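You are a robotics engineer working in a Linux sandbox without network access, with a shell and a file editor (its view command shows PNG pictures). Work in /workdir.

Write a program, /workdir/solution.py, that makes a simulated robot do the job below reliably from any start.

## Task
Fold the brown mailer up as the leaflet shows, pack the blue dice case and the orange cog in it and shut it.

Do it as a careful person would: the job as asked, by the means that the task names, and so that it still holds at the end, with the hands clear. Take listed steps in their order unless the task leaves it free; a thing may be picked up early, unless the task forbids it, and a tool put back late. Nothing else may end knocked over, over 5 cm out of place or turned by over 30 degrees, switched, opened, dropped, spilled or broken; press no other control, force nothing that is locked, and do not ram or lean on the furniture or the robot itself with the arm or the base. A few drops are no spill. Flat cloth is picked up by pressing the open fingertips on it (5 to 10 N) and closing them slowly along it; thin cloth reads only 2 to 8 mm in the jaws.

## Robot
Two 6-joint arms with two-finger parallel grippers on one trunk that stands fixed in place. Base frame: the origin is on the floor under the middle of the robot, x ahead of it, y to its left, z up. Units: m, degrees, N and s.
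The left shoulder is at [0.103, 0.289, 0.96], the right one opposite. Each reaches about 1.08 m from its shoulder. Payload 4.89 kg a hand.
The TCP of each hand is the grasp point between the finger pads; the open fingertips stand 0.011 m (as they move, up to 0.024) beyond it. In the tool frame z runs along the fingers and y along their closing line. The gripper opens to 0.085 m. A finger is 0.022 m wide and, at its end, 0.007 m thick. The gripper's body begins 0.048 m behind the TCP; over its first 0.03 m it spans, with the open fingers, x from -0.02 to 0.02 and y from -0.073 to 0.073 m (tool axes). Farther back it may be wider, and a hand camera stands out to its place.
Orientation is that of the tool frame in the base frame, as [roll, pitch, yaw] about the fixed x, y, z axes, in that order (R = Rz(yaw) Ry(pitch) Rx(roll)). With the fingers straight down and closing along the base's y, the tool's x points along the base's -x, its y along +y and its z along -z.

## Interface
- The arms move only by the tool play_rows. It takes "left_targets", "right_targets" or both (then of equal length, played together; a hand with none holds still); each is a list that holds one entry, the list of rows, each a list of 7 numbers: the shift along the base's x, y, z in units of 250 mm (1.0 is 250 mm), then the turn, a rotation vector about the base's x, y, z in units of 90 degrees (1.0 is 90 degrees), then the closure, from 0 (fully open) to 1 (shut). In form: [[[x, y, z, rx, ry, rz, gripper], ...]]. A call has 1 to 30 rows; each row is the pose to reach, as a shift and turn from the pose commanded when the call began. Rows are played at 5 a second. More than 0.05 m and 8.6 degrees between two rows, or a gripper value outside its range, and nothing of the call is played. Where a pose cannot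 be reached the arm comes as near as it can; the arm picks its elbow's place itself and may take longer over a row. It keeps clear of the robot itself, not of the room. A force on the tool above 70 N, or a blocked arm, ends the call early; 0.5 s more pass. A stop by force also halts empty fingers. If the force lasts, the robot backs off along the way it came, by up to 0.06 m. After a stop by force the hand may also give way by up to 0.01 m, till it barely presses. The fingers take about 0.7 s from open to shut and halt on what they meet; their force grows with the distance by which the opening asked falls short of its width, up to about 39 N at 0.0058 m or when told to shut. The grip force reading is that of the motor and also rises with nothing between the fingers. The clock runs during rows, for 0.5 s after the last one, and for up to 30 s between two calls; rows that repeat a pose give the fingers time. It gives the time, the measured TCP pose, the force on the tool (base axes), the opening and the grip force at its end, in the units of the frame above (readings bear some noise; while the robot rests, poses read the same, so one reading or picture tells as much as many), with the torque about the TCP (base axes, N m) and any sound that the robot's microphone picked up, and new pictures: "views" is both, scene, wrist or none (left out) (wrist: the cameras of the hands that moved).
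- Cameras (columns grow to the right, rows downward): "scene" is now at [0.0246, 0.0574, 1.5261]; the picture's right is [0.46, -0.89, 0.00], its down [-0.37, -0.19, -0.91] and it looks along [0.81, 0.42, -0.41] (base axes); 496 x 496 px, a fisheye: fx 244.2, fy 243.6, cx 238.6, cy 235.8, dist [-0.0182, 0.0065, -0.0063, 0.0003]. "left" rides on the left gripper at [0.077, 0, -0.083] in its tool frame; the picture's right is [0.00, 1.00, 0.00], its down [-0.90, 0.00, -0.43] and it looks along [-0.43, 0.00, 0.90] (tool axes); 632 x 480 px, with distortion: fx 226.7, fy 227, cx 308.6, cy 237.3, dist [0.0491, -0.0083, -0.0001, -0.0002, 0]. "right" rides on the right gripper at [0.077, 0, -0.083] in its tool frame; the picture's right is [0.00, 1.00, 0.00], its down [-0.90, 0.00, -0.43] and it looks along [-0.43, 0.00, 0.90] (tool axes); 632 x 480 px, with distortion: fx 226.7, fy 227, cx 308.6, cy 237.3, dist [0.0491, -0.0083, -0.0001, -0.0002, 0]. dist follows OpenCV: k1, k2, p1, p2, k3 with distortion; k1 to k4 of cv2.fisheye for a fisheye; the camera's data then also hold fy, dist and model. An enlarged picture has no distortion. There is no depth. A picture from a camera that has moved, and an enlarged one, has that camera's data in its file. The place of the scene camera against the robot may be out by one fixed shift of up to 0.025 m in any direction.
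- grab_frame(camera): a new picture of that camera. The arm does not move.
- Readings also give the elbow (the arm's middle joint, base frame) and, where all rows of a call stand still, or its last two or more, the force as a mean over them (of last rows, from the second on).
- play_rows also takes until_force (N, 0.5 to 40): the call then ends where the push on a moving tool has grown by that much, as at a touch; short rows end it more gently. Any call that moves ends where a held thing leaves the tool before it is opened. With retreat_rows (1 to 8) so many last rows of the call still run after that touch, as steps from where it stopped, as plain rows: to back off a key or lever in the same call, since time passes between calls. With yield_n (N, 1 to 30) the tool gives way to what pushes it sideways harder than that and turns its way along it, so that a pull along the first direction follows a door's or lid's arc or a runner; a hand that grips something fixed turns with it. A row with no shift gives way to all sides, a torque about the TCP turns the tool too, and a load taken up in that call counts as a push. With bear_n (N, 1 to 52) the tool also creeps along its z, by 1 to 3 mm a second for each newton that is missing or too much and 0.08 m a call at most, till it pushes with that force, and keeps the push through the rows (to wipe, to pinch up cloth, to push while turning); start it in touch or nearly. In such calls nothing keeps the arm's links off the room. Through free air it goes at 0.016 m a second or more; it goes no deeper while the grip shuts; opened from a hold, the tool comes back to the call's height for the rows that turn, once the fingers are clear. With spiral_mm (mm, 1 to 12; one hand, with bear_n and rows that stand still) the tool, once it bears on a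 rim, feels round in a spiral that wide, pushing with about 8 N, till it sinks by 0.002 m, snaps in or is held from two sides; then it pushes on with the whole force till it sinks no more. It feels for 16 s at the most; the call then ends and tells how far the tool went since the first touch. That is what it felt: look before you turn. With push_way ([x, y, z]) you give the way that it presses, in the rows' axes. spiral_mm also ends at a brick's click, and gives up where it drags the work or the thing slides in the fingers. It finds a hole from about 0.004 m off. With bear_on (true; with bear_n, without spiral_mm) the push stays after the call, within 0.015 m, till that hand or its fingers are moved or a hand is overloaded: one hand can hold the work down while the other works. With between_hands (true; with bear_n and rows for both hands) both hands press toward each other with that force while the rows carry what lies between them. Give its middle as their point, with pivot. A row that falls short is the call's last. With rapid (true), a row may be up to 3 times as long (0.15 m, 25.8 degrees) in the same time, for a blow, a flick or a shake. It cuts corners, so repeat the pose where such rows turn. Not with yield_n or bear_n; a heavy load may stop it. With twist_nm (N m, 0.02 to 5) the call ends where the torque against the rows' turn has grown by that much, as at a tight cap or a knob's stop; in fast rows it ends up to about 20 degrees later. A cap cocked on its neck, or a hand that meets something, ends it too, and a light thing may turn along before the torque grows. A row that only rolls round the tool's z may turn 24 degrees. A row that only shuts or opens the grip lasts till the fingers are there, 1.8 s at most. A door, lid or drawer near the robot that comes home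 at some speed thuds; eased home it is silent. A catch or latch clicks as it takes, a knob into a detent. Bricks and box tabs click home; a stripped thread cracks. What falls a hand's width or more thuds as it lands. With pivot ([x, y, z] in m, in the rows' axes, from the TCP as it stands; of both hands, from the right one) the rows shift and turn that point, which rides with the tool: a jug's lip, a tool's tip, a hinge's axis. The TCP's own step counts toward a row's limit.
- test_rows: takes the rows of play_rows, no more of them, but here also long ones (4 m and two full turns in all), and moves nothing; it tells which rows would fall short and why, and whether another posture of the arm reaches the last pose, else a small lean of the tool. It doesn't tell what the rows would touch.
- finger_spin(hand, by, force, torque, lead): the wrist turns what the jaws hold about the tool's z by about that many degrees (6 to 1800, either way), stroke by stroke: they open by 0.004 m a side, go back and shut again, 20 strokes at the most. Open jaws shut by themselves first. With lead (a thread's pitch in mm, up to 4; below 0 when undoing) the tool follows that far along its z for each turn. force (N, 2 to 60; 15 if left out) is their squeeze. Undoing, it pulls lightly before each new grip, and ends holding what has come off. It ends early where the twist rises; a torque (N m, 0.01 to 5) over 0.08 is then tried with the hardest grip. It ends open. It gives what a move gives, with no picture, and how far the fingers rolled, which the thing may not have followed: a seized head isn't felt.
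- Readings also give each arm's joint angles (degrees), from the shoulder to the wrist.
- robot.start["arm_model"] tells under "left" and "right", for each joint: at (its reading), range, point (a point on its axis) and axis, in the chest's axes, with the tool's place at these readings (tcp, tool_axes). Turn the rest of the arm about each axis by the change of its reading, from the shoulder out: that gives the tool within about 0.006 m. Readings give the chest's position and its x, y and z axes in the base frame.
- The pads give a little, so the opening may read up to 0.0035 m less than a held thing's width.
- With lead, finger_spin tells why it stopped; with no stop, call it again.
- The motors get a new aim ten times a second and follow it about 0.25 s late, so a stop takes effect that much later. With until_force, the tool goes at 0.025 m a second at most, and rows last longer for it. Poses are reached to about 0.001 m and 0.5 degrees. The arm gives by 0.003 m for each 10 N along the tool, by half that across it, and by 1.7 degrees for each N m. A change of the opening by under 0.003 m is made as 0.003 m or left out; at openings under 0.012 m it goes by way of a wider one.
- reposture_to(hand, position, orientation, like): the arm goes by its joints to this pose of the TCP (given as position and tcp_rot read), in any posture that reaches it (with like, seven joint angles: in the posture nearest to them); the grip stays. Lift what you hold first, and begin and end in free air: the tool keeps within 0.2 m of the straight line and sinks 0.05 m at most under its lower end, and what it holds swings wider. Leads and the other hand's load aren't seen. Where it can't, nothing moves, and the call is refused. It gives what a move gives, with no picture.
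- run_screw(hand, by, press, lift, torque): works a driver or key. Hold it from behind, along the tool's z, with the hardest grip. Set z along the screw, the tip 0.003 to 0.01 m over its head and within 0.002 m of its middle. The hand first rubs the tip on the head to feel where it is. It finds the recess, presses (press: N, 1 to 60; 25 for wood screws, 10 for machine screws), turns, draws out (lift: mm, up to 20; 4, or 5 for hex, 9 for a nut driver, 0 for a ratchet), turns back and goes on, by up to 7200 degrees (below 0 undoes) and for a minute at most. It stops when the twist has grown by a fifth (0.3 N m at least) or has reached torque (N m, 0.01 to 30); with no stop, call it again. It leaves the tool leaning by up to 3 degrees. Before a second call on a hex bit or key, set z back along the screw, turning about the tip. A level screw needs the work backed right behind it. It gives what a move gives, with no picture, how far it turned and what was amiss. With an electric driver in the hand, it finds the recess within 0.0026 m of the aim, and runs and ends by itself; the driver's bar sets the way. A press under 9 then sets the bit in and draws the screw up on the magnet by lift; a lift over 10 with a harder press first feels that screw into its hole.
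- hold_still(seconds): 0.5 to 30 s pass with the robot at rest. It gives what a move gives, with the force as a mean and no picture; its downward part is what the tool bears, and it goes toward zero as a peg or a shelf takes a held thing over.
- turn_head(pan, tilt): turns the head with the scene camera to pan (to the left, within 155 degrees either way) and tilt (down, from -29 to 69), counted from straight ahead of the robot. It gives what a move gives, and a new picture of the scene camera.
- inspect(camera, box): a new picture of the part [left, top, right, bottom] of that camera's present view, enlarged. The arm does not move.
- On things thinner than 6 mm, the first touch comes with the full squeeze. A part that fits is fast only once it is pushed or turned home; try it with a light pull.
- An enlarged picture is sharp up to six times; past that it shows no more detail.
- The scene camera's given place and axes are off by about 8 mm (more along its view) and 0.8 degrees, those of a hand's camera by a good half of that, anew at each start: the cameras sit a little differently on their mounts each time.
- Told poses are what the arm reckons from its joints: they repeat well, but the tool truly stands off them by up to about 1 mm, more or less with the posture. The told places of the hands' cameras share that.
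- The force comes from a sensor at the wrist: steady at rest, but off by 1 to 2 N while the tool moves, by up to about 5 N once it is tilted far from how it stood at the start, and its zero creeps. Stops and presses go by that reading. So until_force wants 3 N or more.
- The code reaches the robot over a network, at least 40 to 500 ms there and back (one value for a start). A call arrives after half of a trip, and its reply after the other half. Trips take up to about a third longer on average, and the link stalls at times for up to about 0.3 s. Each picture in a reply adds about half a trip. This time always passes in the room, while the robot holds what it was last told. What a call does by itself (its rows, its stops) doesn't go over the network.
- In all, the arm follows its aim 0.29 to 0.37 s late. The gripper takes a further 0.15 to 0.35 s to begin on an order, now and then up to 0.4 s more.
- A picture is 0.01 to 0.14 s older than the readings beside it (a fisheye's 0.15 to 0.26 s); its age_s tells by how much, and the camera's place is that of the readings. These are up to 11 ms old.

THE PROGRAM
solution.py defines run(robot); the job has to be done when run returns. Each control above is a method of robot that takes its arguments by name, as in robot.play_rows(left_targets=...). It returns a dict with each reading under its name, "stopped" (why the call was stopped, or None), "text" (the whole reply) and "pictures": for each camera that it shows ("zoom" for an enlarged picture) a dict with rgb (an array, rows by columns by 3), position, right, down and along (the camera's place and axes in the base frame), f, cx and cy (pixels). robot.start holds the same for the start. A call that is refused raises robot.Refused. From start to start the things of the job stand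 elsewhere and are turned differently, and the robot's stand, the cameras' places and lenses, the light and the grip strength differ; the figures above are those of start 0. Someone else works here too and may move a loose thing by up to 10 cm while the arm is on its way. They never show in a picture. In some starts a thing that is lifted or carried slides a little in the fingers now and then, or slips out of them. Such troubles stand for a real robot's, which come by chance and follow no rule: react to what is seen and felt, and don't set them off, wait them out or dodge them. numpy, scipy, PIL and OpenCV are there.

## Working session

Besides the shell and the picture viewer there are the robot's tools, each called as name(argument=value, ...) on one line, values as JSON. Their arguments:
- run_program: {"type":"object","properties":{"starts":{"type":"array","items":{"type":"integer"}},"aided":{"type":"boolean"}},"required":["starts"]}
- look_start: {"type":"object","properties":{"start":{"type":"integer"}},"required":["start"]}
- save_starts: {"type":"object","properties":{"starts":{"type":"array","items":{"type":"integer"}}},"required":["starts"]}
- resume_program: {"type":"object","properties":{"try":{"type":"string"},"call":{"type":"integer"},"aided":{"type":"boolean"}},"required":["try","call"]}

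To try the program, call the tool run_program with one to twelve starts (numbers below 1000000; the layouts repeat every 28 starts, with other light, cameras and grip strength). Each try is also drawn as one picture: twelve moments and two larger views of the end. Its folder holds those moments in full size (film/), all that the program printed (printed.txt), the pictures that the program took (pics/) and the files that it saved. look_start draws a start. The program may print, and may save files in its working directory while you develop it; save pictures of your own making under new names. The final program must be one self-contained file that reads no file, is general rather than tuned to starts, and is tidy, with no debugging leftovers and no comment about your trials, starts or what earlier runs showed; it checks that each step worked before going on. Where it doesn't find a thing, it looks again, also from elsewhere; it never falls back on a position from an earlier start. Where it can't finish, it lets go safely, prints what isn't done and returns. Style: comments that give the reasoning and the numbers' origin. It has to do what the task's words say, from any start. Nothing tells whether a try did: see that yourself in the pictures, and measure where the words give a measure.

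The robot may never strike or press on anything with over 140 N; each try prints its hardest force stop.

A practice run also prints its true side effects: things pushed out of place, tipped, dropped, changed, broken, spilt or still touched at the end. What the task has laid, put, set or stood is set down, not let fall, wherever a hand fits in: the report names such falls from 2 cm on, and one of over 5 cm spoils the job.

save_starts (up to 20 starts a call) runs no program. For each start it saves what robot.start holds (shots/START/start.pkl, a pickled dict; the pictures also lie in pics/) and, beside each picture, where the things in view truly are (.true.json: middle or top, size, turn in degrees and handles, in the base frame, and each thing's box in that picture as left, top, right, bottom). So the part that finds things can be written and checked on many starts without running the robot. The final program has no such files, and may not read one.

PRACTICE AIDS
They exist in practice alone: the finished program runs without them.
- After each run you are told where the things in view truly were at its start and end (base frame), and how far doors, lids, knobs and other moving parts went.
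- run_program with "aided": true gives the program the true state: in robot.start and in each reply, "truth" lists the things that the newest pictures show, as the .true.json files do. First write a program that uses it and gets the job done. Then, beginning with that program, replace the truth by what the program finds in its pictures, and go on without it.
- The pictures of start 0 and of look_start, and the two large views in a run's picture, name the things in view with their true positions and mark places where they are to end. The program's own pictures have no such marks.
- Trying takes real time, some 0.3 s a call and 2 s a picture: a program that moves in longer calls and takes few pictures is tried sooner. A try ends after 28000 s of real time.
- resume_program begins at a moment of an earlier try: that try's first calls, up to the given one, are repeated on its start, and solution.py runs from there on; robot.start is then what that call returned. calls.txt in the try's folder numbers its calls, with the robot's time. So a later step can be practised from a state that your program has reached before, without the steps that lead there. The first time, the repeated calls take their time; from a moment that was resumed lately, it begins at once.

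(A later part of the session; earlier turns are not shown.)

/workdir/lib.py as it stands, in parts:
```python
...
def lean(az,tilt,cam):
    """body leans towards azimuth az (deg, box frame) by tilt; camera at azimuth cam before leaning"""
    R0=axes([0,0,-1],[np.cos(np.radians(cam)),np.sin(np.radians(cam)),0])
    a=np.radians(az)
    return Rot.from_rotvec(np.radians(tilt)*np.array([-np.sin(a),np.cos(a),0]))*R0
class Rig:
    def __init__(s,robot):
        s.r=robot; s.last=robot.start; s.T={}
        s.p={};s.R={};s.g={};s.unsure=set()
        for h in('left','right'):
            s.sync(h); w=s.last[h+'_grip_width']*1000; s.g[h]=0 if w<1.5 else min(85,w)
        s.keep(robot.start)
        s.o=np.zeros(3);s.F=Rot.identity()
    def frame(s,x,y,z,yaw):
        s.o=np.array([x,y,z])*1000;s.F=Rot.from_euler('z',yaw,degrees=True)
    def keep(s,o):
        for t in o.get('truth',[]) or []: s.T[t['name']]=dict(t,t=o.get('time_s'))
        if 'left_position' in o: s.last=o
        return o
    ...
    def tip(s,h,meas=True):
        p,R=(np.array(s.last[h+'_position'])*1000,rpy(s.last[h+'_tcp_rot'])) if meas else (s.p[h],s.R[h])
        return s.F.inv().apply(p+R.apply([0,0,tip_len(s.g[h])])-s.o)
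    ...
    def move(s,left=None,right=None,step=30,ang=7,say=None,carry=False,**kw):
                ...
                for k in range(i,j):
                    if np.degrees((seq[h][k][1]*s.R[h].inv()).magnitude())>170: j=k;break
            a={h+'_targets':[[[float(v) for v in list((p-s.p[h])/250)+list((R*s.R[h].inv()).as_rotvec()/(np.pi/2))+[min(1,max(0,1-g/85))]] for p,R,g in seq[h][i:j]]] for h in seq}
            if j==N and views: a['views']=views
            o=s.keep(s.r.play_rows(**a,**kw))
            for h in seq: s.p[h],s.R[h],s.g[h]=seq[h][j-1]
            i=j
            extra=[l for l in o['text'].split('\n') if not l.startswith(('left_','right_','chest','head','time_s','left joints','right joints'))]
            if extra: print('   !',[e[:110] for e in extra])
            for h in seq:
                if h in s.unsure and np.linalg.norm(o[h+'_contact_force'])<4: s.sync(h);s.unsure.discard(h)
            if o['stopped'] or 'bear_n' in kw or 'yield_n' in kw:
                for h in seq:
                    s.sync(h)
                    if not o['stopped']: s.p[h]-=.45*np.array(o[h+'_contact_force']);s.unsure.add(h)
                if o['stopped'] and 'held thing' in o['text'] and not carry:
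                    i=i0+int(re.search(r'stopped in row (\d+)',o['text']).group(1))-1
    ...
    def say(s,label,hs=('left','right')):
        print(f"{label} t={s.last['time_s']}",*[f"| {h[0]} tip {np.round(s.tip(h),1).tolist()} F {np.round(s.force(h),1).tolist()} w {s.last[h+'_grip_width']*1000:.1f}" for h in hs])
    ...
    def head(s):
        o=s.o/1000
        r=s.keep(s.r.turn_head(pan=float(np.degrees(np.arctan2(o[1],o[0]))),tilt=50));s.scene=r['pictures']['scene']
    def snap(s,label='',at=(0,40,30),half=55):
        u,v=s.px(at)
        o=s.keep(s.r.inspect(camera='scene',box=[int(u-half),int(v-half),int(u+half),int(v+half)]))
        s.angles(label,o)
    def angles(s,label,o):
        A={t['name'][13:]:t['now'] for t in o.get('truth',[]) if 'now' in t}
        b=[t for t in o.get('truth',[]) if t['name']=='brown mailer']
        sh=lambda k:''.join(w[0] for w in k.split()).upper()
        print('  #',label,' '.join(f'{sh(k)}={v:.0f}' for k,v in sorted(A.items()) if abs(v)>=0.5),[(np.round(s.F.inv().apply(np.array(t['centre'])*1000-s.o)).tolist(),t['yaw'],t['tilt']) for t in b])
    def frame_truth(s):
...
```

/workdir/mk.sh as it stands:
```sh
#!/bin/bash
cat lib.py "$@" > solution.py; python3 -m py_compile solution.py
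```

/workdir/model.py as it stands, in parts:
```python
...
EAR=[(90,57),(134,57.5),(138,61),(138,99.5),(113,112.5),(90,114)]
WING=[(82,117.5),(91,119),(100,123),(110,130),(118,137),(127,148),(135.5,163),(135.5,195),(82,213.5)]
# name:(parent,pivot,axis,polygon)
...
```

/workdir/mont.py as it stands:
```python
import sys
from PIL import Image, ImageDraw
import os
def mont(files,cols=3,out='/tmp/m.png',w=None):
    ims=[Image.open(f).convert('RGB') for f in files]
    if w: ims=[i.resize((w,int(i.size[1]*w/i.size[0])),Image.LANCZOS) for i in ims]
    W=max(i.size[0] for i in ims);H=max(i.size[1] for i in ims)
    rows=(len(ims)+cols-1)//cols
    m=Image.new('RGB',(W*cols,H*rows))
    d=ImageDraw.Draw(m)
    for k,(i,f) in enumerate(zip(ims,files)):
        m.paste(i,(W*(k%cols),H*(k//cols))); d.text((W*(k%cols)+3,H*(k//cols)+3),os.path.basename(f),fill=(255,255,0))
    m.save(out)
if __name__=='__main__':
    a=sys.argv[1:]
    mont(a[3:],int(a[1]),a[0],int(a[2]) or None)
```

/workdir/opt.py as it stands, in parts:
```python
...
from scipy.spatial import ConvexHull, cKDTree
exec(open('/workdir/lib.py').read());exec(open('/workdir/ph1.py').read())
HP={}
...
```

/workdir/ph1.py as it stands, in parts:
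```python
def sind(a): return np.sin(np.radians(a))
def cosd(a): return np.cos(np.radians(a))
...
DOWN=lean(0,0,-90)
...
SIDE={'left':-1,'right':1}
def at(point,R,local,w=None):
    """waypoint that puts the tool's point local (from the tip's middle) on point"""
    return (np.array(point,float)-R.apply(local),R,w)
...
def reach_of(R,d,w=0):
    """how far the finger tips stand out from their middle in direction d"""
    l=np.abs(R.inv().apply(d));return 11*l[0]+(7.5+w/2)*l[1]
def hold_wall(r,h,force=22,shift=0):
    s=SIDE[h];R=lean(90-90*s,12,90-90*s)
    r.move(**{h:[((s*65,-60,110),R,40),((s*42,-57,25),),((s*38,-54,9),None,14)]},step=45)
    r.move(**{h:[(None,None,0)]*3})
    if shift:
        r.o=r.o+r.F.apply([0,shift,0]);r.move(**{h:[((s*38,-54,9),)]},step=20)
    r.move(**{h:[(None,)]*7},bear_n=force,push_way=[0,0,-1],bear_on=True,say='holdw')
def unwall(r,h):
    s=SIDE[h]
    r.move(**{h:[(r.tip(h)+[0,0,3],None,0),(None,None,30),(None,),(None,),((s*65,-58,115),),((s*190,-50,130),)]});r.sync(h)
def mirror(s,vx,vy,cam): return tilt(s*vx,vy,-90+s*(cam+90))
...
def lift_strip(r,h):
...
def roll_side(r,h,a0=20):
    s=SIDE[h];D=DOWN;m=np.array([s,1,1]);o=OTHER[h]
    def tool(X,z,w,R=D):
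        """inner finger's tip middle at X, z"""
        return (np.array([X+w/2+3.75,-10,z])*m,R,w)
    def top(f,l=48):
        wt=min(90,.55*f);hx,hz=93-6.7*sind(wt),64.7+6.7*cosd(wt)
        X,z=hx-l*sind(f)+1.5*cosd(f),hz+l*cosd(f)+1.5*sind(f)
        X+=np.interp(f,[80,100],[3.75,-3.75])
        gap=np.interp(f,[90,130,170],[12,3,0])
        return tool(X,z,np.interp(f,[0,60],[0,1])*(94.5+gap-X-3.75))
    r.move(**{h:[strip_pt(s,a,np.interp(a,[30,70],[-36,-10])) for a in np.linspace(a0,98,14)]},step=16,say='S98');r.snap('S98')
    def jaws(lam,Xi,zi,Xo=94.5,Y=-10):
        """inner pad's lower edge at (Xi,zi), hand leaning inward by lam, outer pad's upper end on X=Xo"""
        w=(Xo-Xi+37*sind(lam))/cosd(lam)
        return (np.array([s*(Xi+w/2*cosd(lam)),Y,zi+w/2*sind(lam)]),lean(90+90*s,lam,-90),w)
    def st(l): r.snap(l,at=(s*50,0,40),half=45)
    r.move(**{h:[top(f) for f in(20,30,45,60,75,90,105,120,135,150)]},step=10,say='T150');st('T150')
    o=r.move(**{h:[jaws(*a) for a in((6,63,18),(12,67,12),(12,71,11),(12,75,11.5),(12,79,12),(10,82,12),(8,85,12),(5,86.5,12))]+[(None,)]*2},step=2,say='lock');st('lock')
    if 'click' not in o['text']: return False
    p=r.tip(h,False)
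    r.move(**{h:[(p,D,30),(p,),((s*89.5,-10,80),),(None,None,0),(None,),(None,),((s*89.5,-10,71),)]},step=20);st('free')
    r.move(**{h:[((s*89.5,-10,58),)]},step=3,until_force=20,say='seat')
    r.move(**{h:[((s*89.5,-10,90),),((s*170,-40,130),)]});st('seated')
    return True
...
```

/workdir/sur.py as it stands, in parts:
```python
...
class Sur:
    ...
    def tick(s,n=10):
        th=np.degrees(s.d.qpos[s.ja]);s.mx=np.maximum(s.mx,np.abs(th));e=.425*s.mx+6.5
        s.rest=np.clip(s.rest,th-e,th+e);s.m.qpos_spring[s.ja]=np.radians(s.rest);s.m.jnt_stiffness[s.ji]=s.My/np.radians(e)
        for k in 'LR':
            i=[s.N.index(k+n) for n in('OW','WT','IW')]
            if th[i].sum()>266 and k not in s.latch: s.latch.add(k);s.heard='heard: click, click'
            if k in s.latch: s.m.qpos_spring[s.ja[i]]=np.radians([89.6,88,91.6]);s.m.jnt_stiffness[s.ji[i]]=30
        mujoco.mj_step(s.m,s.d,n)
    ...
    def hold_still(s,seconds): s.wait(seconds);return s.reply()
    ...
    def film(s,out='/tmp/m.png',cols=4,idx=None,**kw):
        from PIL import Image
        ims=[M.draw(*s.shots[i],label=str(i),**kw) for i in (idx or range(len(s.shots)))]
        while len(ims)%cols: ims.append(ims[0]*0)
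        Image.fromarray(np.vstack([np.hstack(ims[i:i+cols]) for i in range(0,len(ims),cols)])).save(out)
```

```bash
cd /workdir
python3 - <<'EOF'
s=open('lib.py').read()
s=s.replace("s.unsure=set()\n","s.unsure=set();s.heard=''\n")
s=s.replace("            if extra: print(","            s.heard+=' '.join(l for l in extra if 'heard' in l)\n            if extra: print(")
open('lib.py','w').write(s)
s=open('ph1.py').read()
s=s.replace("""    o=r.move(**{h:[jaws(*a) for a in((6,63,18),(12,67,12),(12,71,11),(12,75,11.5),(12,79,12),(10,82,12),(8,85,12),(5,86.5,12))]+[(None,)]*2},step=2,say='lock');st('lock')
    if 'click' not in o['text']: return False
""","""    r.heard=''
    r.move(**{h:[jaws(*a) for a in((6,63,18),(12,67,12),(12,71,11),(12,75,11.5),(12,79,12),(10,82,12),(8,85,12),(5,86.5,12),(5,86.5,12),(5,86.5,10.5),(5,86.5,9))]+[(None,)]*2},step=2,say='lock');st('lock')
    if 'click' not in r.heard: return False
    return seat(r,h)
def seat(r,h):
    s=SIDE[h];D=DOWN
    def st(l): r.snap(l,at=(s*50,0,40),half=45)
""")
open('ph1.py','w').write(s)
EOF
cat > e7.py <<'EOF'
def run(robot):
    r=Rig(robot);r.frame(0.581,-0.062,0.74,-90);r.head();r.say('at')
    r.p['right']-=.45*np.array(r.last['right_contact_force']);r.unsure.add('right')
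    seat(r,'left')
    hold_wall(r,'left');unwall(r,'right');lift_strip(r,'right')
    if not roll_side(r,'right'): return
    unwall(r,'left');r.snap('walls')
EOF
./mk.sh ph1.py e7.py; tail -4 runs/024_start5/calls.txt
```

```text
106 229.3 s turn_head
107 229.7 s inspect
108 230.9 s play_rows
109 231.1 s inspect
```

resume_program(try="024_start5", call=108, aided=true)

```text
start 5: the program ran to its end; ended at 294 s after 30 calls; force stops 0; side effects: none; picture: runs/025_start5/film.png
truly, at the start (base frame, m): brown mailer middle [0.642, -0.033, 0.741], turned -90.0 degrees; blue dice case middle [0.807, -0.295, 0.749], turned -178.0 degrees; brown mailer inside top [0.646, -0.033, 0.743], turned -90.0 degrees; orange cog middle [0.825, 0.233, 0.748], turned 151.0 degrees; brown mailer right inner wall middle [0.641, -0.227, 0.741], turned to 0.0 degrees (shut 90.0, open 0.0); brown mailer right wall top middle [0.641, -0.193, 0.741], turned to 0.0 degrees (shut 90.0, open 0.0); brown mailer right back ear middle [0.726, -0.147, 0.741], turned to 0.0 degrees (shut 90.0, open 0.0); brown mailer right outer wall middle [0.641, -0.158, 0.741], turned to -0.0 degrees (shut 90.0, open 0.0); brown mailer right lid wing middle [0.811, -0.138, 0.741], turned to 0.0 degrees (shut 90.0, open 0.0); brown mailer right front ear middle [0.557, -0.146, 0.741], turned to -0.0 degrees (shut 90.0, open 0.0); brown mailer left inner wall middle [0.642, 0.161, 0.741], turned to 0.0 degrees (shut 90.0, open 0.0); brown mailer left wall top middle [0.642, 0.127, 0.741], turned to 0.0 degrees (shut 90.0, open 0.0); brown mailer left outer wall middle [0.642, 0.092, 0.741], turned to -0.0 degrees (shut 90.0, open 0.0); brown mailer left front ear middle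 [0.558, 0.081, 0.741], turned to -0.0 degrees (shut 90.0, open 0.0); brown mailer left back ear middle [0.726, 0.081, 0.741], turned to 0.0 degrees (shut 90.0, open 0.0); brown mailer back wall middle [0.727, -0.033, 0.741], turned to -0.0 degrees (shut 90.0, open 0.0)
truly, at the end (base frame, m): brown mailer middle [0.58, -0.061, 0.741], turned -89.0 degrees; blue dice case middle [0.807, -0.295, 0.749], turned -178.0 degrees; brown mailer inside top [0.584, -0.061, 0.743], turned -89.0 degrees; brown mailer right lid wing middle [0.636, -0.166, 0.857], turned to 0.0 degrees (shut 90.0, open 0.0); brown mailer right wall top middle [0.581, -0.151, 0.805], turned to 89.3 degrees (shut 90.0, open 0.0); brown mailer left lid wing middle [0.634, 0.044, 0.857], turned to 0.0 degrees (shut 90.0, open 0.0); brown mailer left wall top middle [0.579, 0.029, 0.805], turned to 85.2 degrees (shut 90.0, open 0.0); brown mailer right outer wall middle [0.581, -0.155, 0.773], turned to 89.6 degrees (shut 90.0, open 0.0); brown mailer right inner wall middle [0.581, -0.148, 0.774], turned to 90.1 degrees (shut 90.0, open 0.0); brown mailer right back ear middle [0.612, -0.151, 0.772], turned to 89.5 degrees (shut 90.0, open 0.0); brown mailer left front ear middle [0.549, 0.029, 0.772], turned to 89.5 degrees (shut 90.0, open 0.0); brown mailer left outer wall middle [0.579, 0.032, 0.773], turned to 89.6 degrees (shut 90.0, open 0.0); brown mailer left inner wall middle [0.58, 0.025, 0.774], turned to 94.1 degrees (shut 90.0, open 0.0); brown mailer left back ear middle [0.61, 0.029, 0.772], turned to 89.5 degrees (shut 90.0, open 0.0); brown mailer lid middle [0.635, -0.061, 0.857], turned to 0.3 degrees (shut 90.0, open 0.0); brown mailer tuck flap middle [0.636, -0.061, 0.937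], turned to 0.5 degrees (shut 90.0, open 0.0)
truly, parts that move: brown mailer right inner wall turns from 90 (shut) to 0 (open) degrees: 0 at the start, 0 to 100.2 on the way, 90.1 at the end; brown mailer right wall top turns from 90 (shut) to 0 (open) degrees: 0 at the start, 0 to 99.2 on the way, 89.3 at the end; brown mailer right back ear turns from 90 (shut) to 0 (open) degrees: 0 at the start, 0 to 91.6 on the way, 89.5 at the end; brown mailer right outer wall turns from 90 (shut) to 0 (open) degrees: -0 at the start, -0 to 90.4 on the way, 89.6 at the end; brown mailer right lid wing turns from 90 (shut) to 0 (open) degrees: 0 at the start, 0 to 0 on the way, 0 at the end; brown mailer right front ear turns from 90 (shut) to 0 (open) degrees: -0 at the start, -0 to 91.6 on the way, 89.5 at the end; brown mailer left inner wall turns from 90 (shut) to 0 (open) degrees: 0 at the start, 0 to 101.2 on the way, 94.1 at the end; brown mailer left wall top turns from 90 (shut) to 0 (open) degrees: 0 at the start, 0 to 85.2 on the way, 85.2 at the end
at t=232.1 | l tip [-92.6, -10.3, 13.7] F [5.1, 0.2, 3.6] w 12.3 | r tip [34.7, -54.5, 8.9] F [1.6, -2.5, 22.4] w 3.2
  # free BW=88 FW=90 LFE=90 LIW=99 LOW=90 LWT=80 RBE=92 RFE=92 TF=0 [([0.0, 0.0, 2.0], -91.0, 0)]
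   ! ['stopped in row 5 (left hand): the force on the tool changed by as much as was asked; the commanded pose now li']
seat t=238.4 | l tip [-91.0, -10.5, 65.6] F [-0.5, 1.4, 2.7] w 0.0
  # seated BW=88 FW=90 LFE=90 LIW=94 LOW=90 LWT=85 RBE=92 RFE=92 TF=0 [([0.0, 0.0, 2.0], -91.0, 0)]
holdw t=249.6 | l tip [-38.8, -53.7, 8.9] F [-1.6, -2.6, 21.5] w 3.2
lifted t=259.6 | l tip [-38.7, -42.5, 51.5] F [0.3, 0.1, 0.0] w 2.8
  # lifted BW=88 FW=91 LFE=90 LIW=94 LOW=90 LWT=85 RBE=92 RFE=92 ROW=0 [([0.0, 3.0, 23.0], -90.0, 23)]
under t=261.5 | r tip [211.0, -35.5, 8.6] F [2.5, 0.3, -3.0] w 0.0
lowered t=263.4 | l tip [-37.9, -53.9, 9.0] F [-1.5, -0.1, 6.3] w 3.2 | r tip [209.0, -35.2, 13.3] F [2.7, 0.6, -4.5] w 0.0
holdw t=265.6 | l tip [-37.8, -53.7, 8.9] F [-3.2, -3.6, 21.1] w 3.2
  # lowered BW=88 FW=91 LFE=90 LIW=94 LOW=90 LWT=85 RBE=92 RFE=92 RIW=6 ROW=11 RWT=6 [([0.0, 0.0, 3.0], -89.0, 1)]
S98 t=270.6 | r tip [85.7, -9.3, 116.9] F [1.7, 0.2, 0.1] w 0.0
  # S98 BW=88 FW=90 LFE=90 LIW=94 LOW=90 LWT=85 RBE=92 RFE=92 RIW=9 ROW=90 RWT=10 [([0.0, 0.0, 2.0], -89.0, 0)]
T150 t=275.0 | r tip [78.4, -9.3, 25.3] F [0.5, -0.2, 1.3] w 35.7
  # T150 BW=88 FW=90 LFE=90 LIW=94 LOW=90 LWT=85 RBE=91 RFE=91 RIW=47 ROW=90 RWT=99 TF=0 [([0.0, 1.0, 2.0], -89.0, 0)]
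   ! ['heard: click, click']
lock t=280.5 | r tip [91.7, -9.0, 10.4] F [-1.5, -0.1, 3.2] w 11.9
  # lock BW=89 FW=90 LFE=90 LIW=94 LOW=90 LWT=85 RBE=90 RFE=90 RIW=100 ROW=90 RWT=80 TF=0 [([0.0, 1.0, 2.0], -89.0, 0)]
  # free BW=89 FW=90 LFE=90 LIW=94 LOW=90 LWT=85 RBE=90 RFE=90 RIW=99 ROW=90 RWT=80 TF=0 [([0.0, 1.0, 2.0], -90.0, 0)]
seat t=286.8 | r tip [89.2, -8.5, 65.2] F [0.7, -3.7, 18.6] w 0.0
  # seated BW=89 FW=90 LFE=90 LIW=94 LOW=90 LWT=85 RBE=90 RFE=90 RIW=90 ROW=90 RWT=89 [([0.0, 1.0, 2.0], -90.0, 0)]
  # walls LFE=90 LIW=94 LOW=90 LWT=85 RBE=90 RFE=90 RIW=90 ROW=90 RWT=89 TF=0 [([-1.0, -1.0, 1.0], -89.0, 0)]
```

```bash
cd /workdir; tail -4 runs/025_start5/calls.txt; ls runs/025_start5/pics/*zoom.png | tail -1; python3 mont.py /tmp/a.png 2 600 $(ls runs/025_start5/pics/*zoom.png | tail -1) runs/025_start5/film/$(ls runs/025_start5/film | tail -1); ls pics
```

```text
135 288.9 s play_rows
136 289.1 s inspect
137 293.1 s play_rows
138 293.3 s inspect
runs/025_start5/pics/171_zoom.png
```

View /tmp/a.png

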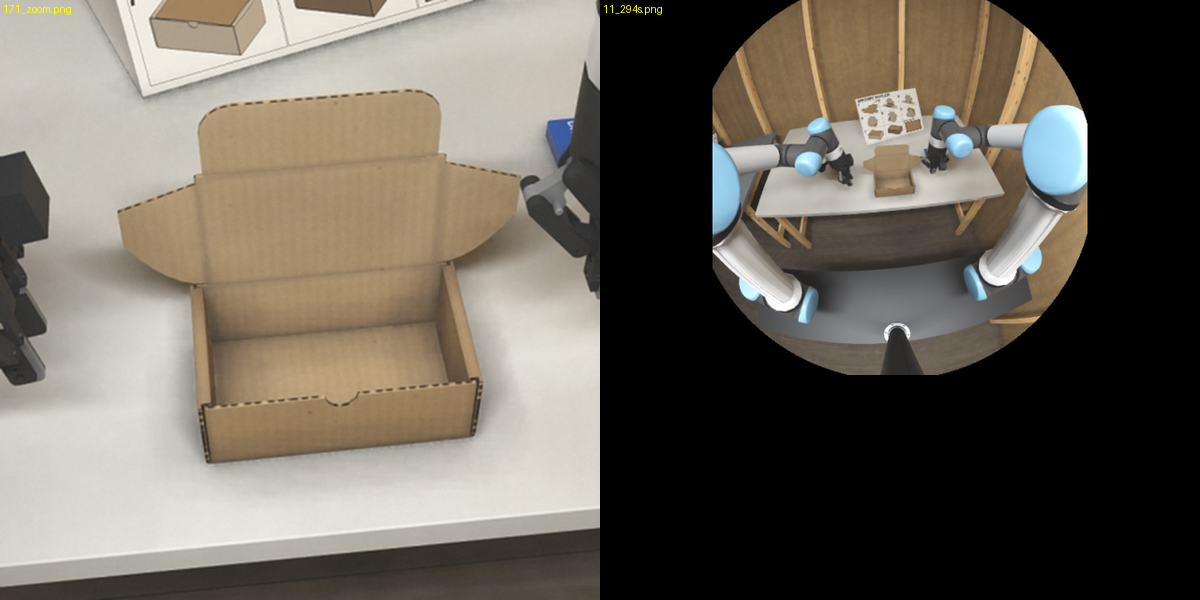

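```bash
cd /workdir; cat > ph2.py <<'EOF'
def hold_front(r,h,force=22):
    s=SIDE[h];R=lean(90-90*s,12,90-90*s)
    r.move(**{h:[((s*60,-54,120),R,30),((s*42,-54,38),),(None,None,14)]},step=45)
    r.move(**{h:[(None,None,0)]*3})
    r.move(**{h:[(None,)]*7},bear_n=force,push_way=[0,0,-1],bear_on=True,say='holdf')
def fold_wing(r,h,top=160):
    s=SIDE[h]
    def way(al,rad=30,gap=0):
        out=np.array([s*sind(al),cosd(al),0]);along=np.array([s*cosd(al),-sind(al),0])
        R=mirror(s,45,np.interp(al,[0,40,120,160],[12,0,0,-8]),-90)
        return (np.array([s*82,54,90])+rad*along+out*(1.5+gap+reach_of(R,out)),R,0)
    p,R,_=way(0,30,10)
    r.move(**{h:[((s*200,40,150),R,0),(p+[s*70,0,30],),(p,)]},step=45)
    r.move(**{h:[way(a) for a in np.linspace(0,90,7)]},step=12,say='wing90');r.snap('wing90')
    r.move(**{h:[way(a) for a in np.linspace(100,top,5)]+[(None,)]*18},step=12,say='wing top');r.snap('wing top')
    r.move(**{h:[way(a) for a in (140,115,90,70)]+[(way(70)[0]+[s*70,0,50],)]},step=20);r.snap('wing rest')
def hold_side(r,h,force=30):
    s=SIDE[h];R=lean(90-90*s,28,90-90*s)
    def pt(z): return at((s*94,0,z),R,(-4,0,0),60)
    r.move(**{h:[(pt(120)[0]+[s*30,0,0],R,60),pt(72)]},step=45)
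    r.move(**{h:[(None,)]*7},bear_n=force,push_way=[0,0,-1],bear_on=True,say='holds')
def tuck_pt(f,t,l):
    a=f+t
    return np.array([0,54-104.4*sind(f)-l*sind(a)+1.5*cosd(a),64.5+104.4*cosd(f)+l*cosd(a)+1.5*sind(a)])
def shut(r,h):
    s=SIDE[h];X=np.array([-s*15,0,0]);R0=mirror(s,15,0,-90);R1=mirror(s,15,-10,-90)
    def behind(f): return at(tuck_pt(f,4,np.interp(f,[30,85],[35,52]))+X,R0,(11,0,0),0)
    def on(f,t,l=40): return at(tuck_pt(f,t,l)+X,R1,(-11,0,0),0)
    r.move(**{h:[((s*150,0,260),R0,0),(behind(-8)[0]+[s*0,0,60],),behind(-8)]},step=45)
    r.move(**{h:[behind(f) for f in range(0,81,10)]},step=20,say='lid80');r.snap('lid80')
    for f,t in((87,12),(87,30),(85,50),(82,68),(77,82),(70,91),(62,100),(56,106),(55,114),(60,112),(65,109),(68,106)):
        r.move(**{h:[on(f,t)]},step=6,say=f'{f},{t}');r.snap()
    p=on(68,106)[0]
    def top(f): return at(tuck_pt(f,0,-12)+X,R0,(-11,0,0),0)
    r.move(**{h:[(p+[0,-20,5],),(p+[0,-20,55],),top(62)]},step=20);r.snap('let go')
    r.move(**{h:[top(f) for f in(68,74,80,85,88,90,92,94)]},step=6,say='home');r.snap('home')
    r.keep(r.r.hold_still(seconds=4))
    r.move(**{h:[top(85),top(60),((s*150,-30,170),)]});r.snap('free')
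def unside(r,h):
    s=SIDE[h];p=r.tip(h)
    r.move(**{h:[(p+[0,0,10],),(p+[s*60,0,80],)]})
EOF
cat > e8.py <<'EOF'
def run(robot):
    r=Rig(robot);r.frame(0.580,-0.061,0.74,-89);r.head()
    hold_front(r,'left');fold_wing(r,'right');hold_front(r,'right');unwall(r,'left');fold_wing(r,'left');unwall(r,'right')
    hold_side(r,'left');shut(r,'right');unside(r,'left');r.snap('end');r.keep(robot.hold_still(seconds=10));r.snap('end')
EOF
./mk.sh ph1.py ph2.py e8.py
cat > t2.py <<'EOF'
import sur,time,sys
exec(open('solution.py').read())
F={k:(160,92,90) for k in('FW','BW','LFE','RFE','LBE','RBE')}
for k in 'LR': F.update({k+'OW':(95,50,89.6),k+'WT':(95,50,88),k+'IW':(95,50,91.6)})
S=sur.Sur(o=(0.580,-0.061),yaw=-89,edge=0.462,quiet='q' in sys.argv,folded=F)
run(S)
S.film(size=320,scale=.9,cols=5,c=(0,0,100),az=-30,el=15)
EOF
python3 - <<'EOF'
s=open('/workdir/sur.py').read()
s=s.replace("e=.425*s.mx+6.5","e=.36*s.mx+6.5")
open('/workdir/sur.py','w').write(s)
s=open('/workdir/lib.py').read()
s=s.replace("if abs(v)>=0.5)","if abs(v)>=0.5 and not(abs(v-90)<5.5 and sh(k) not in('L','TF','LLW','RLW','BW')))")
open('/workdir/lib.py','w').write(s)
EOF
./mk.sh ph1.py ph2.py e8.py; python3 t2.py 2>&1 | sed -E 's/[LR][FB]E\/(floor|[LR][OI]W|[LR]WT):[0-9]+ ?//g; s/np.float64//' | grep -v "~ *$" | cut -c1-170
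```

```text
      ~ FW/l.pad+:19 FW/l.pad-:19
      ~ FW/l.pad+:19 FW/l.pad-:20
holdf t=6.8 | l tip [-42.0, -53.9, 37.2] F [-0.1, 0.2, 21.7] w 2.9
      ~ FW/l.pad+:19 FW/l.pad-:20
      ~ BW/LWT:2 BW/RIW:1 BW/RWT:3 FW/LIW:1 FW/LWT:8 FW/RIW:1 FW/RWT:8 FW/l.pad+:19 FW/l.pad-:26 LLW/LWT:4 RLW/RWT:27 RLW/r.pad+:14 RLW/r.pad-:4
wing90 t=11.4 | r tip [90.4, 25.1, 90.0] F [4.2, 2.7, 0.4] w -0.2
  # wing90 BW=91 LLW=-1 L=3 RLW=87 [([-0.0, -1.0, 3.0], (-89.4), 1.6)]
      ~ BW/LWT:1 BW/RWT:1 FW/LWT:4 FW/RWT:4 FW/l.pad+:24 FW/l.pad-:22 LLW/LWT:6 RLW/r.fin+:5 RLW/r.pad+:12
wing top t=16.5 | r tip [59.8, 31.4, 90.3] F [4.1, -0.5, 1.0] w -0.2
  # wing top BW=81 RLW=129 [([-3.0, 1.0, 2.0], (-87.4), 0.1)]
      ~ FW/l.pad+:20 FW/l.pad-:21 LLW/LWT:1 RLW/r.fin+:2 RLW/r.pad+:3
  # wing rest BW=91 RLW=77 [([-2.0, -0.0, 2.0], (-89.0), 0.1)]
      ~ FW/l.pad+:20 FW/l.pad-:19
      ~ FW/l.pad+:19 FW/l.pad-:19 FW/r.pad+:19 FW/r.pad-:19
      ~ FW/l.pad+:19 FW/l.pad-:19 FW/r.pad+:19 FW/r.pad-:19
holdf t=25.7 | r tip [42.0, -53.9, 37.1] F [0.1, 0.1, 21.9] w 2.9
      ~ FW/l.pad+:19 FW/l.pad-:19 FW/r.pad+:19 FW/r.pad-:19
      ~ FW/r.pad+:19 FW/r.pad-:19
      ~ BW/LIW:0 BW/LWT:3 BW/RIW:0 BW/RWT:3 FW/LIW:2 FW/LWT:5 FW/RIW:1 FW/RWT:5 FW/r.pad+:28 FW/r.pad-:22 LLW/LWT:32 LLW/l.pad+:4 LLW/l.pad-:17 RIW/RLW:1
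wing90 t=34.6 | l tip [-90.5, 25.2, 90.1] F [-4.3, 2.9, 0.5] w -0.2
  # wing90 BW=91 LLW=87 L=5 RLW=77 [([-0.0, -1.0, 3.0], (-88.6), 1.6)]
      ~ BW/LIW:1 BW/LWT:3 BW/RIW:1 BW/RWT:3 FW/LWT:4 FW/RWT:4 FW/r.pad+:23 FW/r.pad-:24 LLW/l.fin-:4 LLW/l.pad-:15 
wing top t=39.7 | l tip [-59.9, 31.4, 90.3] F [-4.2, -0.5, 0.8] w -0.2
  # wing top BW=81 LLW=130 L=1 RLW=77 [([3.0, 1.0, 2.0], (-90.7), 0.1)]
      ~ BW/RWT:0 FW/r.pad+:21 FW/r.pad-:23 LLW/l.fin-:1 LLW/l.pad-:3 
  # wing rest BW=91 LLW=77 L=1 RLW=77 [([1.0, 0.0, 2.0], (-89.1), 0.1)]
      ~ FW/r.pad+:19 FW/r.pad-:19 
      ~ LWT/l.pad+:14 LWT/l.pad-:14
holds t=50.5 | l tip [-98.8, -0.0, 62.4] F [-3.9, 0.1, 29.7] w 60.0
      ~ LWT/l.pad+:14 LWT/l.pad-:14
      ~ BW/LIW:1 BW/LWT:3 BW/RIW:0 BW/RWT:3 LIW/LLW:18 LLW/LWT:8 LOW/l.pad+:13 LOW/l.pad-:13 LWT/l.pad+:14 LWT/l.pad-:14 RIW/RLW:10 RLW/RWT:5 TF/r.pad-:4
lid80 t=58.9 | r tip [-15.0, -87.5, 90.0] F [0.1, 0.9, 1.5] w -0.0
  # lid80 BW=91 LLW=89 L=79 RLW=89 TF=4 [([2.0, -0.0, 1.0], (-89.0), 0.0)]
      ~ BW/LIW:1 BW/LWT:3 BW/RIW:0 BW/RWT:3 FW/LWT:1 FW/RWT:1 FW/TF:5 LIW/LLW:1 LOW/l.pad+:13 LOW/l.pad-:13 RIW/RLW:1 TF/r.pad-:4
87,12 t=60.4 | r tip [-15.2, -100.5, 64.4] F [0.1, 0.7, 2.9] w -0.0
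  #  BW=91 LLW=89 L=88 RLW=89 TF=7 [([2.0, -0.0, 2.0], (-89.0), 0.0)]
      ~ BW/LIW:1 BW/LWT:3 BW/RIW:1 BW/RWT:3 FW/LWT:3 FW/RWT:3 FW/TF:9 LIW/LLW:1 LOW/l.pad+:13 LOW/l.pad-:13 RIW/RLW:1 TF/r.pad-:7
87,30 t=61.5 | r tip [-15.2, -98.2, 53.7] F [0.2, -2.2, 6.3] w -0.1
  #  BW=91 LLW=89 L=87 RLW=89 TF=23 [([2.0, -0.0, 2.0], (-89.0), 0.0)]
      ~ BW/LIW:0 BW/LWT:3 BW/RWT:3 FW/LWT:3 FW/RWT:3 FW/TF:9 LIW/LLW:1 LOW/l.pad+:13 LOW/l.pad-:13 RIW/RLW:1 TF/r.pad-:7
85,50 t=62.4 | r tip [-15.2, -92.6, 46.0] F [0.2, -6.1, 4.0] w -0.1
  #  BW=91 LLW=89 L=87 RLW=89 TF=40 [([2.0, -0.0, 1.0], (-89.0), 0.0)]
      ~ BW/LWT:1 BW/RWT:1 FW/LWT:3 FW/RWT:3 FW/TF:7 LIW/LLW:1 LOW/l.pad+:21 LOW/l.pad-:12 RIW/RLW:1 TF/r.pad-:8
82,68 t=63.3 | r tip [-14.5, -84.3, 44.3] F [1.9, -6.9, 3.0] w 0.1
  #  BW=91 LLW=89 L=86 RLW=89 TF=54 [([3.0, 1.0, 2.0], (-88.4), 0.1)]
      ~ BW/LWT:2 BW/RWT:2 FW/LWT:2 FW/RWT:2 FW/TF:4 LIW/LLW:1 LOW/l.pad+:22 RIW/RLW:1 TF/r.pad-:8
77,82 t=64.2 | r tip [-14.7, -74.9, 50.6] F [1.4, -1.8, 3.6] w 0.0
  #  BW=91 LLW=89 L=87 RLW=89 TF=40 [([7.0, 12.0, 2.0], (-88.2), 0.1)]
      ~ BW/LWT:3 BW/RWT:2 LIW/LLW:1 RIW/RLW:1 TF/r.pad-:2
70,91 t=65.3 | r tip [-15.3, -69.7, 61.5] F [-0.0, -0.8, 1.4] w -0.0
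  #  BW=91 LLW=89 L=83 RLW=89 TF=33 [([7.0, 19.0, 2.0], (-89.1), 0.1)]
      ~ BW/LWT:2 BW/RWT:2 LIW/LLW:1 RIW/RLW:1 TF/r.pad-:2
62,100 t=66.4 | r tip [-15.2, -63.0, 74.5] F [0.0, -0.6, 1.3] w -0.0
  #  BW=91 LLW=89 L=78 RLW=89 TF=33 [([8.0, 26.0, 2.0], (-89.4), 0.1)]
      ~ BW/LWT:1 BW/RWT:1 LIW/LLW:1 RIW/RLW:1 TF/r.pad-:1
56,106 t=67.3 | r tip [-15.3, -57.4, 83.8] F [-0.0, -0.5, 1.1] w -0.0
  #  BW=91 LLW=89 L=74 RLW=89 TF=32 [([8.0, 30.0, 2.0], (-89.7), 0.1)]
      ~ BW/LWT:1 BW/RWT:1 LIW/LLW:1 RIW/RLW:1 TF/r.pad-:2
55,114 t=68.0 | r tip [-15.3, -51.8, 84.0] F [-0.0, -0.8, 1.4] w -0.0
  #  BW=91 LLW=89 L=74 RLW=89 TF=33 [([8.0, 35.0, 2.0], (-90.0), 0.1)]
      ~ BW/LWT:2 BW/RWT:2 LIW/LLW:1 RIW/RLW:1 TF/r.pad-:2
60,112 t=68.9 | r tip [-15.3, -54.3, 76.0] F [-0.1, -0.1, 1.5] w -0.0
  #  BW=91 LLW=89 L=77 RLW=89 TF=33 [([8.0, 35.0, 3.0], (-90.0), 1.2)]
      ~ BW/LWT:2 BW/RWT:2 LIW/LLW:1 RIW/RLW:1 TF/r.pad-:2
65,109 t=69.8 | r tip [-15.3, -57.2, 67.7] F [-0.1, -0.3, 1.6] w -0.0
  #  BW=91 LLW=89 L=80 RLW=89 TF=33 [([8.0, 35.0, 5.0], (-90.0), 3.3)]
      ~ BW/LWT:2 BW/RWT:2 LIW/LLW:1 RIW/RLW:1 TF/r.pad-:2
68,106 t=70.5 | r tip [-15.3, -59.5, 62.8] F [-0.1, -0.4, 1.7] w -0.0
  #  BW=91 LLW=89 L=82 RLW=89 TF=34 [([8.0, 35.0, 7.0], (-90.0), 5.5)]
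      ~ BW/LWT:2 BW/RWT:2 LIW/LLW:1 RIW/RLW:1 TF/r.pad-:2
  # let go BW=90 LLW=88 L=54 RLW=88 TF=29 [([10.0, 59.0, 2.0], (-92.0), 0.1)]
      ~ BW/LWT:1 BW/RWT:1 LIW/LLW:1 RIW/RLW:1 TF/r.fol-:1 TF/r.pad-:1
home t=75.5 | r tip [-15.0, -49.6, 59.9] F [-0.1, -1.0, 1.0] w -0.0
  # home BW=91 LLW=89 L=68 RLW=89 TF=35 [([10.0, 61.0, 2.0], (-92.0), 0.1)]
      ~ BW/LWT:1 BW/RWT:1 LIW/LLW:1 RIW/RLW:1 TF/r.fol-:1 TF/r.pad-:2
  # free BW=91 LLW=88 L=52 RLW=88 TF=28 [([14.0, 63.0, 2.0], (-89.6), 0.1)]
      ~ LIW/LLW:1 RIW/RLW:1
  # end BW=91 LLW=88 L=52 RLW=88 TF=28 [([14.0, 63.0, 2.0], (-89.6), 0.0)]
  # end BW=91 LLW=88 L=51 RLW=88 TF=28 [([14.0, 63.0, 1.0], (-89.6), 0.0)]
```

```bash
cd /workdir; python3 - <<'EOF'
s=open('ph2.py').read()
a=s.index("def hold_side");b=s.index("def tuck_pt")
s=s[:a]+'''def hold_side(r,h,force=30):
    s=SIDE[h];R=lean(90-90*s,42,-90);w=30
    def pt(z): return at((s*91,5,z),R,(0,s*w/2,0),w)
    r.move(**{h:[(pt(120)[0]+[s*30,0,0],R,w),pt(72)]},step=45)
    r.move(**{h:[(None,)]*7},bear_n=force,push_way=[0,0,-1],bear_on=True,say='holds')
'''+s[b:]
open('ph2.py','w').write(s)
s=open('model.py').read()
s=s.replace("WING=[(82,117.5),(91,119),(100,123)","WING=[(82,119.5),(91,120),(100,123)")
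open('model.py','w').write(s)
EOF
./mk.sh ph1.py ph2.py e8.py; python3 t2.py 2>&1 | sed -E 's/[LR][FB]E\/(floor|[LR][OI]W|[LR]WT):[0-9]+ ?//g; s/[BF]W\/[LR](IW|WT):[0-9]+ ?//g; s/np.float64//' | grep -v "~ *$" | cut -c1-130 | tail -52
```

```text
wing top t=39.7 | l tip [-59.8, 31.4, 90.3] F [-4.1, -0.5, 0.9] w -0.2
  # wing top BW=81 LLW=130 RLW=78 [([2.0, 1.0, 2.0], (-90.7), 0.1)]
      ~ FW/r.pad+:20 FW/r.pad-:22 LLW/l.pad-:3 
  # wing rest BW=91 LLW=77 RLW=78 [([0.0, 0.0, 2.0], (-89.1), 0.1)]
      ~ FW/r.pad+:19 FW/r.pad-:19 
      ~ LLW/l.fin-:2
      ~ LWT/l.pad-:30
holds t=48.1 | l tip [-102.2, 5.0, 55.1] F [-1.4, 0.1, 30.0] w 31.5
      ~ LWT/l.pad-:30
      ~ LLW/l.fin-:14 LLW/l.fol-:0 LWT/l.pad-:43 RIW/RLW:46 RLW/RWT:21 TF/r.pad-:8
lid80 t=56.5 | r tip [-15.0, -87.8, 89.4] F [0.0, 0.0, 0.0] w -0.0
  # lid80 BW=91 LLW=77 L=5 RLW=78 TF=50 [([6.0, -10.0, 6.0], (-95.0), 2.8)]
      ~ LOW/l.pad-:16 LWT/l.pad-:29
87,12 t=58.0 | r tip [-15.2, -100.8, 63.3] F [0.0, 0.0, 0.0] w -0.0
  #  BW=91 LLW=77 L=5 RLW=78 TF=50 [([6.0, -11.0, 2.0], (-95.1), 0.0)]
      ~ LOW/l.pad-:16
87,30 t=59.1 | r tip [-15.2, -97.4, 51.3] F [0.0, 0.0, 0.0] w -0.0
  #  BW=91 LLW=77 L=5 RLW=78 TF=50 [([6.0, -11.0, 1.0], (-95.1), 0.0)]
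      ~ LOW/l.pad-:16
85,50 t=60.0 | r tip [-15.2, -90.2, 44.5] F [0.0, 0.0, 0.0] w -0.0
  #  BW=91 LLW=77 L=5 RLW=78 TF=50 [([10.0, -11.0, 2.0], (-94.9), 0.1)]
82,68 t=60.9 | r tip [-15.2, -81.5, 43.3] F [0.0, 0.0, 0.0] w -0.0
  #  BW=91 LLW=77 L=5 RLW=78 TF=50 [([10.0, -11.0, 2.0], (-94.9), 0.0)]
77,82 t=61.8 | r tip [-15.3, -74.3, 49.3] F [-0.0, -0.1, 0.0] w -0.0
  #  BW=91 LLW=77 L=5 RLW=78 TF=50 [([10.0, -11.0, 2.0], (-95.0), 0.1)]
      ~ FW/r.pad-:0
70,91 t=62.9 | r tip [-15.3, -69.5, 60.9] F [-0.0, -0.2, -0.1] w 0.0
  #  BW=91 LLW=77 L=5 RLW=78 TF=50 [([10.0, -10.0, 6.0], (-95.0), 4.8)]
62,100 t=64.0 | r tip [-15.3, -62.9, 74.0] F [-0.0, -0.2, -0.1] w 0.0
  #  BW=91 LLW=77 L=5 RLW=78 TF=50 [([10.0, -9.0, 11.0], (-95.0), 9.8)]
56,106 t=64.9 | r tip [-15.3, -57.2, 83.4] F [-0.0, -0.2, -0.0] w -0.0
  #  BW=91 LLW=77 L=5 RLW=78 TF=50 [([10.0, -9.0, 14.0], (-95.0), 13.2)]
      ~ FW/r.pad-:2
55,114 t=65.6 | r tip [-15.3, -51.6, 83.6] F [-0.0, -0.4, 0.2] w -0.0
  #  BW=91 LLW=77 L=5 RLW=78 TF=50 [([10.0, -3.0, 13.0], (-96.2), 12.4)]
      ~ FW/r.pad-:1
60,112 t=66.5 | r tip [-15.3, -54.4, 75.4] F [-0.1, -0.3, 0.1] w -0.0
  #  BW=91 LLW=77 L=5 RLW=78 TF=50 [([11.0, 1.0, 7.0], (-96.9), 6.2)]
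65,109 t=67.4 | r tip [-15.2, -57.1, 67.1] F [0.0, 0.0, 0.0] w -0.0
  #  BW=91 LLW=77 L=5 RLW=78 TF=50 [([11.0, 1.0, 2.0], (-96.9), 0.0)]
      ~ FW/r.pad-:7
68,106 t=68.1 | r tip [-15.3, -59.3, 64.8] F [-0.2, -0.0, 6.9] w -0.1
  #  BW=91 LLW=77 L=5 RLW=78 TF=50 [([11.0, 1.0, 2.0], (-96.9), 0.1)]
      ~ FW/r.pad-:5
  # let go BW=91 LLW=77 L=5 RLW=78 TF=50 [([11.0, 1.0, 2.0], (-96.9), 0.0)]
      ~ FW/r.pad-:15 TF/r.blk:2
home t=73.1 | r tip [-14.9, -49.7, 65.9] F [0.1, -1.3, 16.6] w -0.2
  # home BW=89 LLW=77 L=7 RLW=78 TF=66 [([11.0, 1.0, 2.0], (-96.9), 0.1)]
      ~ FW/r.pad-:6 TF/r.base:2 TF/r.blk:2
  # free BW=91 LLW=77 L=5 RLW=78 TF=50 [([11.0, 1.0, 2.0], (-96.9), 0.0)]
  # end BW=91 LLW=77 L=5 RLW=78 TF=50 [([11.0, 1.0, 2.0], (-96.9), 0.0)]
  # end BW=91 LLW=77 L=5 RLW=78 TF=50 [([11.0, 1.0, 1.0], (-96.9), 0.0)]
```

```bash
cd /workdir; cat > e8.py <<'EOF'
def run(robot):
    r=Rig(robot);r.frame(0.580,-0.061,0.74,-89);r.head()
    hold_front(r,'left');fold_wing(r,'right');hold_front(r,'right');unwall(r,'left');fold_wing(r,'left',175);unwall(r,'right');r.snap('end')
EOF
./mk.sh ph1.py ph2.py e8.py
```

```text
(no output)
```

resume_program(try="025_start5", call=137, aided=true)

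```text
start 5: the program ran to its end; ended at 350 s after 24 calls; force stops 0; side effects: none; picture: runs/026_start5/film.png
truly, at the start (base frame, m): brown mailer middle [0.642, -0.033, 0.741], turned -90.0 degrees; blue dice case middle [0.807, -0.295, 0.749], turned -178.0 degrees; brown mailer inside top [0.646, -0.033, 0.743], turned -90.0 degrees; orange cog middle [0.825, 0.233, 0.748], turned 151.0 degrees; brown mailer right inner wall middle [0.641, -0.227, 0.741], turned to 0.0 degrees (shut 90.0, open 0.0); brown mailer right wall top middle [0.641, -0.193, 0.741], turned to 0.0 degrees (shut 90.0, open 0.0); brown mailer right back ear middle [0.726, -0.147, 0.741], turned to 0.0 degrees (shut 90.0, open 0.0); brown mailer right outer wall middle [0.641, -0.158, 0.741], turned to -0.0 degrees (shut 90.0, open 0.0); brown mailer right lid wing middle [0.811, -0.138, 0.741], turned to 0.0 degrees (shut 90.0, open 0.0); brown mailer right front ear middle [0.557, -0.146, 0.741], turned to -0.0 degrees (shut 90.0, open 0.0); brown mailer left inner wall middle [0.642, 0.161, 0.741], turned to 0.0 degrees (shut 90.0, open 0.0); brown mailer left wall top middle [0.642, 0.127, 0.741], turned to 0.0 degrees (shut 90.0, open 0.0); brown mailer left outer wall middle [0.642, 0.092, 0.741], turned to -0.0 degrees (shut 90.0, open 0.0); brown mailer left front ear middle [0.558, 0.081, 0.741], turned to -0.0 degrees (shut 90.0, open 0.0); brown mailer left back ear middle [0.726, 0.081, 0.741], turned to 0.0 degrees (shut 90.0, open 0.0); brown mailer back wall middle [0.727, -0.033, 0.741], turned to -0.0 degrees (shut 90.0, open 0.0)
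truly, at the end (base frame, m): brown mailer middle [0.579, -0.062, 0.741], turned -89.0 degrees; blue dice case middle [0.807, -0.295, 0.749], turned -178.0 degrees; brown mailer inside top [0.583, -0.062, 0.743], turned -89.0 degrees; brown mailer left lid wing middle [0.612, 0.018, 0.858], turned to 95.0 degrees (shut 90.0, open 0.0); brown mailer left wall top middle [0.578, 0.028, 0.805], turned to 85.2 degrees (shut 90.0, open 0.0); brown mailer right lid wing middle [0.614, -0.146, 0.858], turned to 85.6 degrees (shut 90.0, open 0.0); brown mailer right wall top middle [0.58, -0.153, 0.805], turned to 89.3 degrees (shut 90.0, open 0.0); brown mailer left outer wall middle [0.578, 0.031, 0.773], turned to 89.6 degrees (shut 90.0, open 0.0); brown mailer left inner wall middle [0.578, 0.024, 0.774], turned to 94.1 degrees (shut 90.0, open 0.0); brown mailer right outer wall middle [0.58, -0.156, 0.773], turned to 89.6 degrees (shut 90.0, open 0.0); brown mailer right inner wall middle [0.58, -0.149, 0.774], turned to 90.1 degrees (shut 90.0, open 0.0); brown mailer left front ear middle [0.548, 0.027, 0.772], turned to 89.5 degrees (shut 90.0, open 0.0); brown mailer right back ear middle [0.611, -0.152, 0.772], turned to 89.5 degrees (shut 90.0, open 0.0); brown mailer lid middle [0.636, -0.062, 0.857], turned to -1.2 degrees (shut 90.0, open 0.0); brown mailer tuck flap middle [0.638, -0.062, 0.937], turned to 0.5 degrees (shut 90.0, open 0.0); brown mailer back wall middle [0.633, -0.062, 0.773], turned to 89.2 degrees (shut 90.0, open 0.0)
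truly, parts that move: brown mailer right inner wall turns from 90 (shut) to 0 (open) degrees: 0 at the start, 0 to 100.2 on the way, 90.1 at the end; brown mailer right wall top turns from 90 (shut) to 0 (open) degrees: 0 at the start, 0 to 89.3 on the way, 89.3 at the end; brown mailer right back ear turns from 90 (shut) to 0 (open) degrees: 0 at the start, 0 to 91.6 on the way, 89.5 at the end; brown mailer right outer wall turns from 90 (shut) to 0 (open) degrees: -0 at the start, -0 to 90.4 on the way, 89.6 at the end; brown mailer right lid wing turns from 90 (shut) to 0 (open) degrees: 0 at the start, 0 to 149.4 on the way, 85.6 at the end; brown mailer right front ear turns from 90 (shut) to 0 (open) degrees: -0 at the start, -0 to 91.6 on the way, 89.5 at the end; brown mailer left inner wall turns from 90 (shut) to 0 (open) degrees: 0 at the start, 0 to 101.2 on the way, 94.1 at the end; brown mailer left wall top turns from 90 (shut) to 0 (open) degrees: 0 at the start, 0 to 85.2 on the way, 85.2 at the end
holdf t=301.7 | l tip [-41.9, -53.2, 37.5] F [-2.8, -3.1, 23.4] w 3.2
wing90 t=307.1 | r tip [90.3, 24.1, 91.0] F [3.7, 1.4, -3.4] w 0.0
  # wing90 BW=91 L=4 RLW=84 [([0.0, 0.0, 3.0], -89.0, 1)]
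wing top t=312.9 | r tip [59.3, 31.3, 90.5] F [2.7, -0.5, -3.9] w 0.0
  # wing top BW=89 L=-2 RLW=149 TF=0 [([0.0, 1.0, 2.0], -89.0, 0)]
  # wing rest BW=89 L=-2 RLW=86 [([0.0, 1.0, 2.0], -89.0, 0)]
holdf t=325.8 | r tip [43.0, -53.8, 39.0] F [2.8, -3.3, 20.7] w 3.2
wing90 t=336.4 | l tip [-88.7, 23.7, 90.5] F [-1.5, 1.1, 1.6] w 0.0
  # wing90 BW=91 LLW=88 L=4 RLW=86 [([0.0, 0.0, 2.0], -89.0, 1)]
wing top t=342.3 | l tip [-52.3, 38.8, 89.9] F [-0.5, -1.5, 1.7] w 0.0
  # wing top BW=89 LLW=165 L=-2 RLW=86 [([1.0, 1.0, 1.0], -89.0, 0)]
  # wing rest BW=89 LLW=95 L=-1 RLW=86 [([1.0, 1.0, 2.0], -89.0, 0)]
  # end LLW=95 L=-1 RLW=86 TF=0 [([1.0, -1.0, 1.0], -89.0, 0)]
```

```bash
cd /workdir; tail -3 runs/026_start5/calls.txt; cat > e8.py <<'EOF'
def run(robot):
    r=Rig(robot);r.frame(0.579,-0.062,0.74,-89);r.head()
    hold_side(r,'left');r.snap();shut(r,'right');unside(r,'left');r.snap('end');r.keep(robot.hold_still(seconds=10));r.snap('end')
EOF
python3 - <<'EOF'
s=open('/workdir/ph2.py').read()
s=s.replace("say=f'{f},{t}');r.snap()","say=f'{f},{t}')\n        if t in(50,82,100,114,109): r.snap()")
open('/workdir/ph2.py','w').write(s)
EOF
./mk.sh ph1.py ph2.py e8.py
```

```text
159 345.7 s inspect
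160 349.9 s play_rows
161 350.1 s inspect
```

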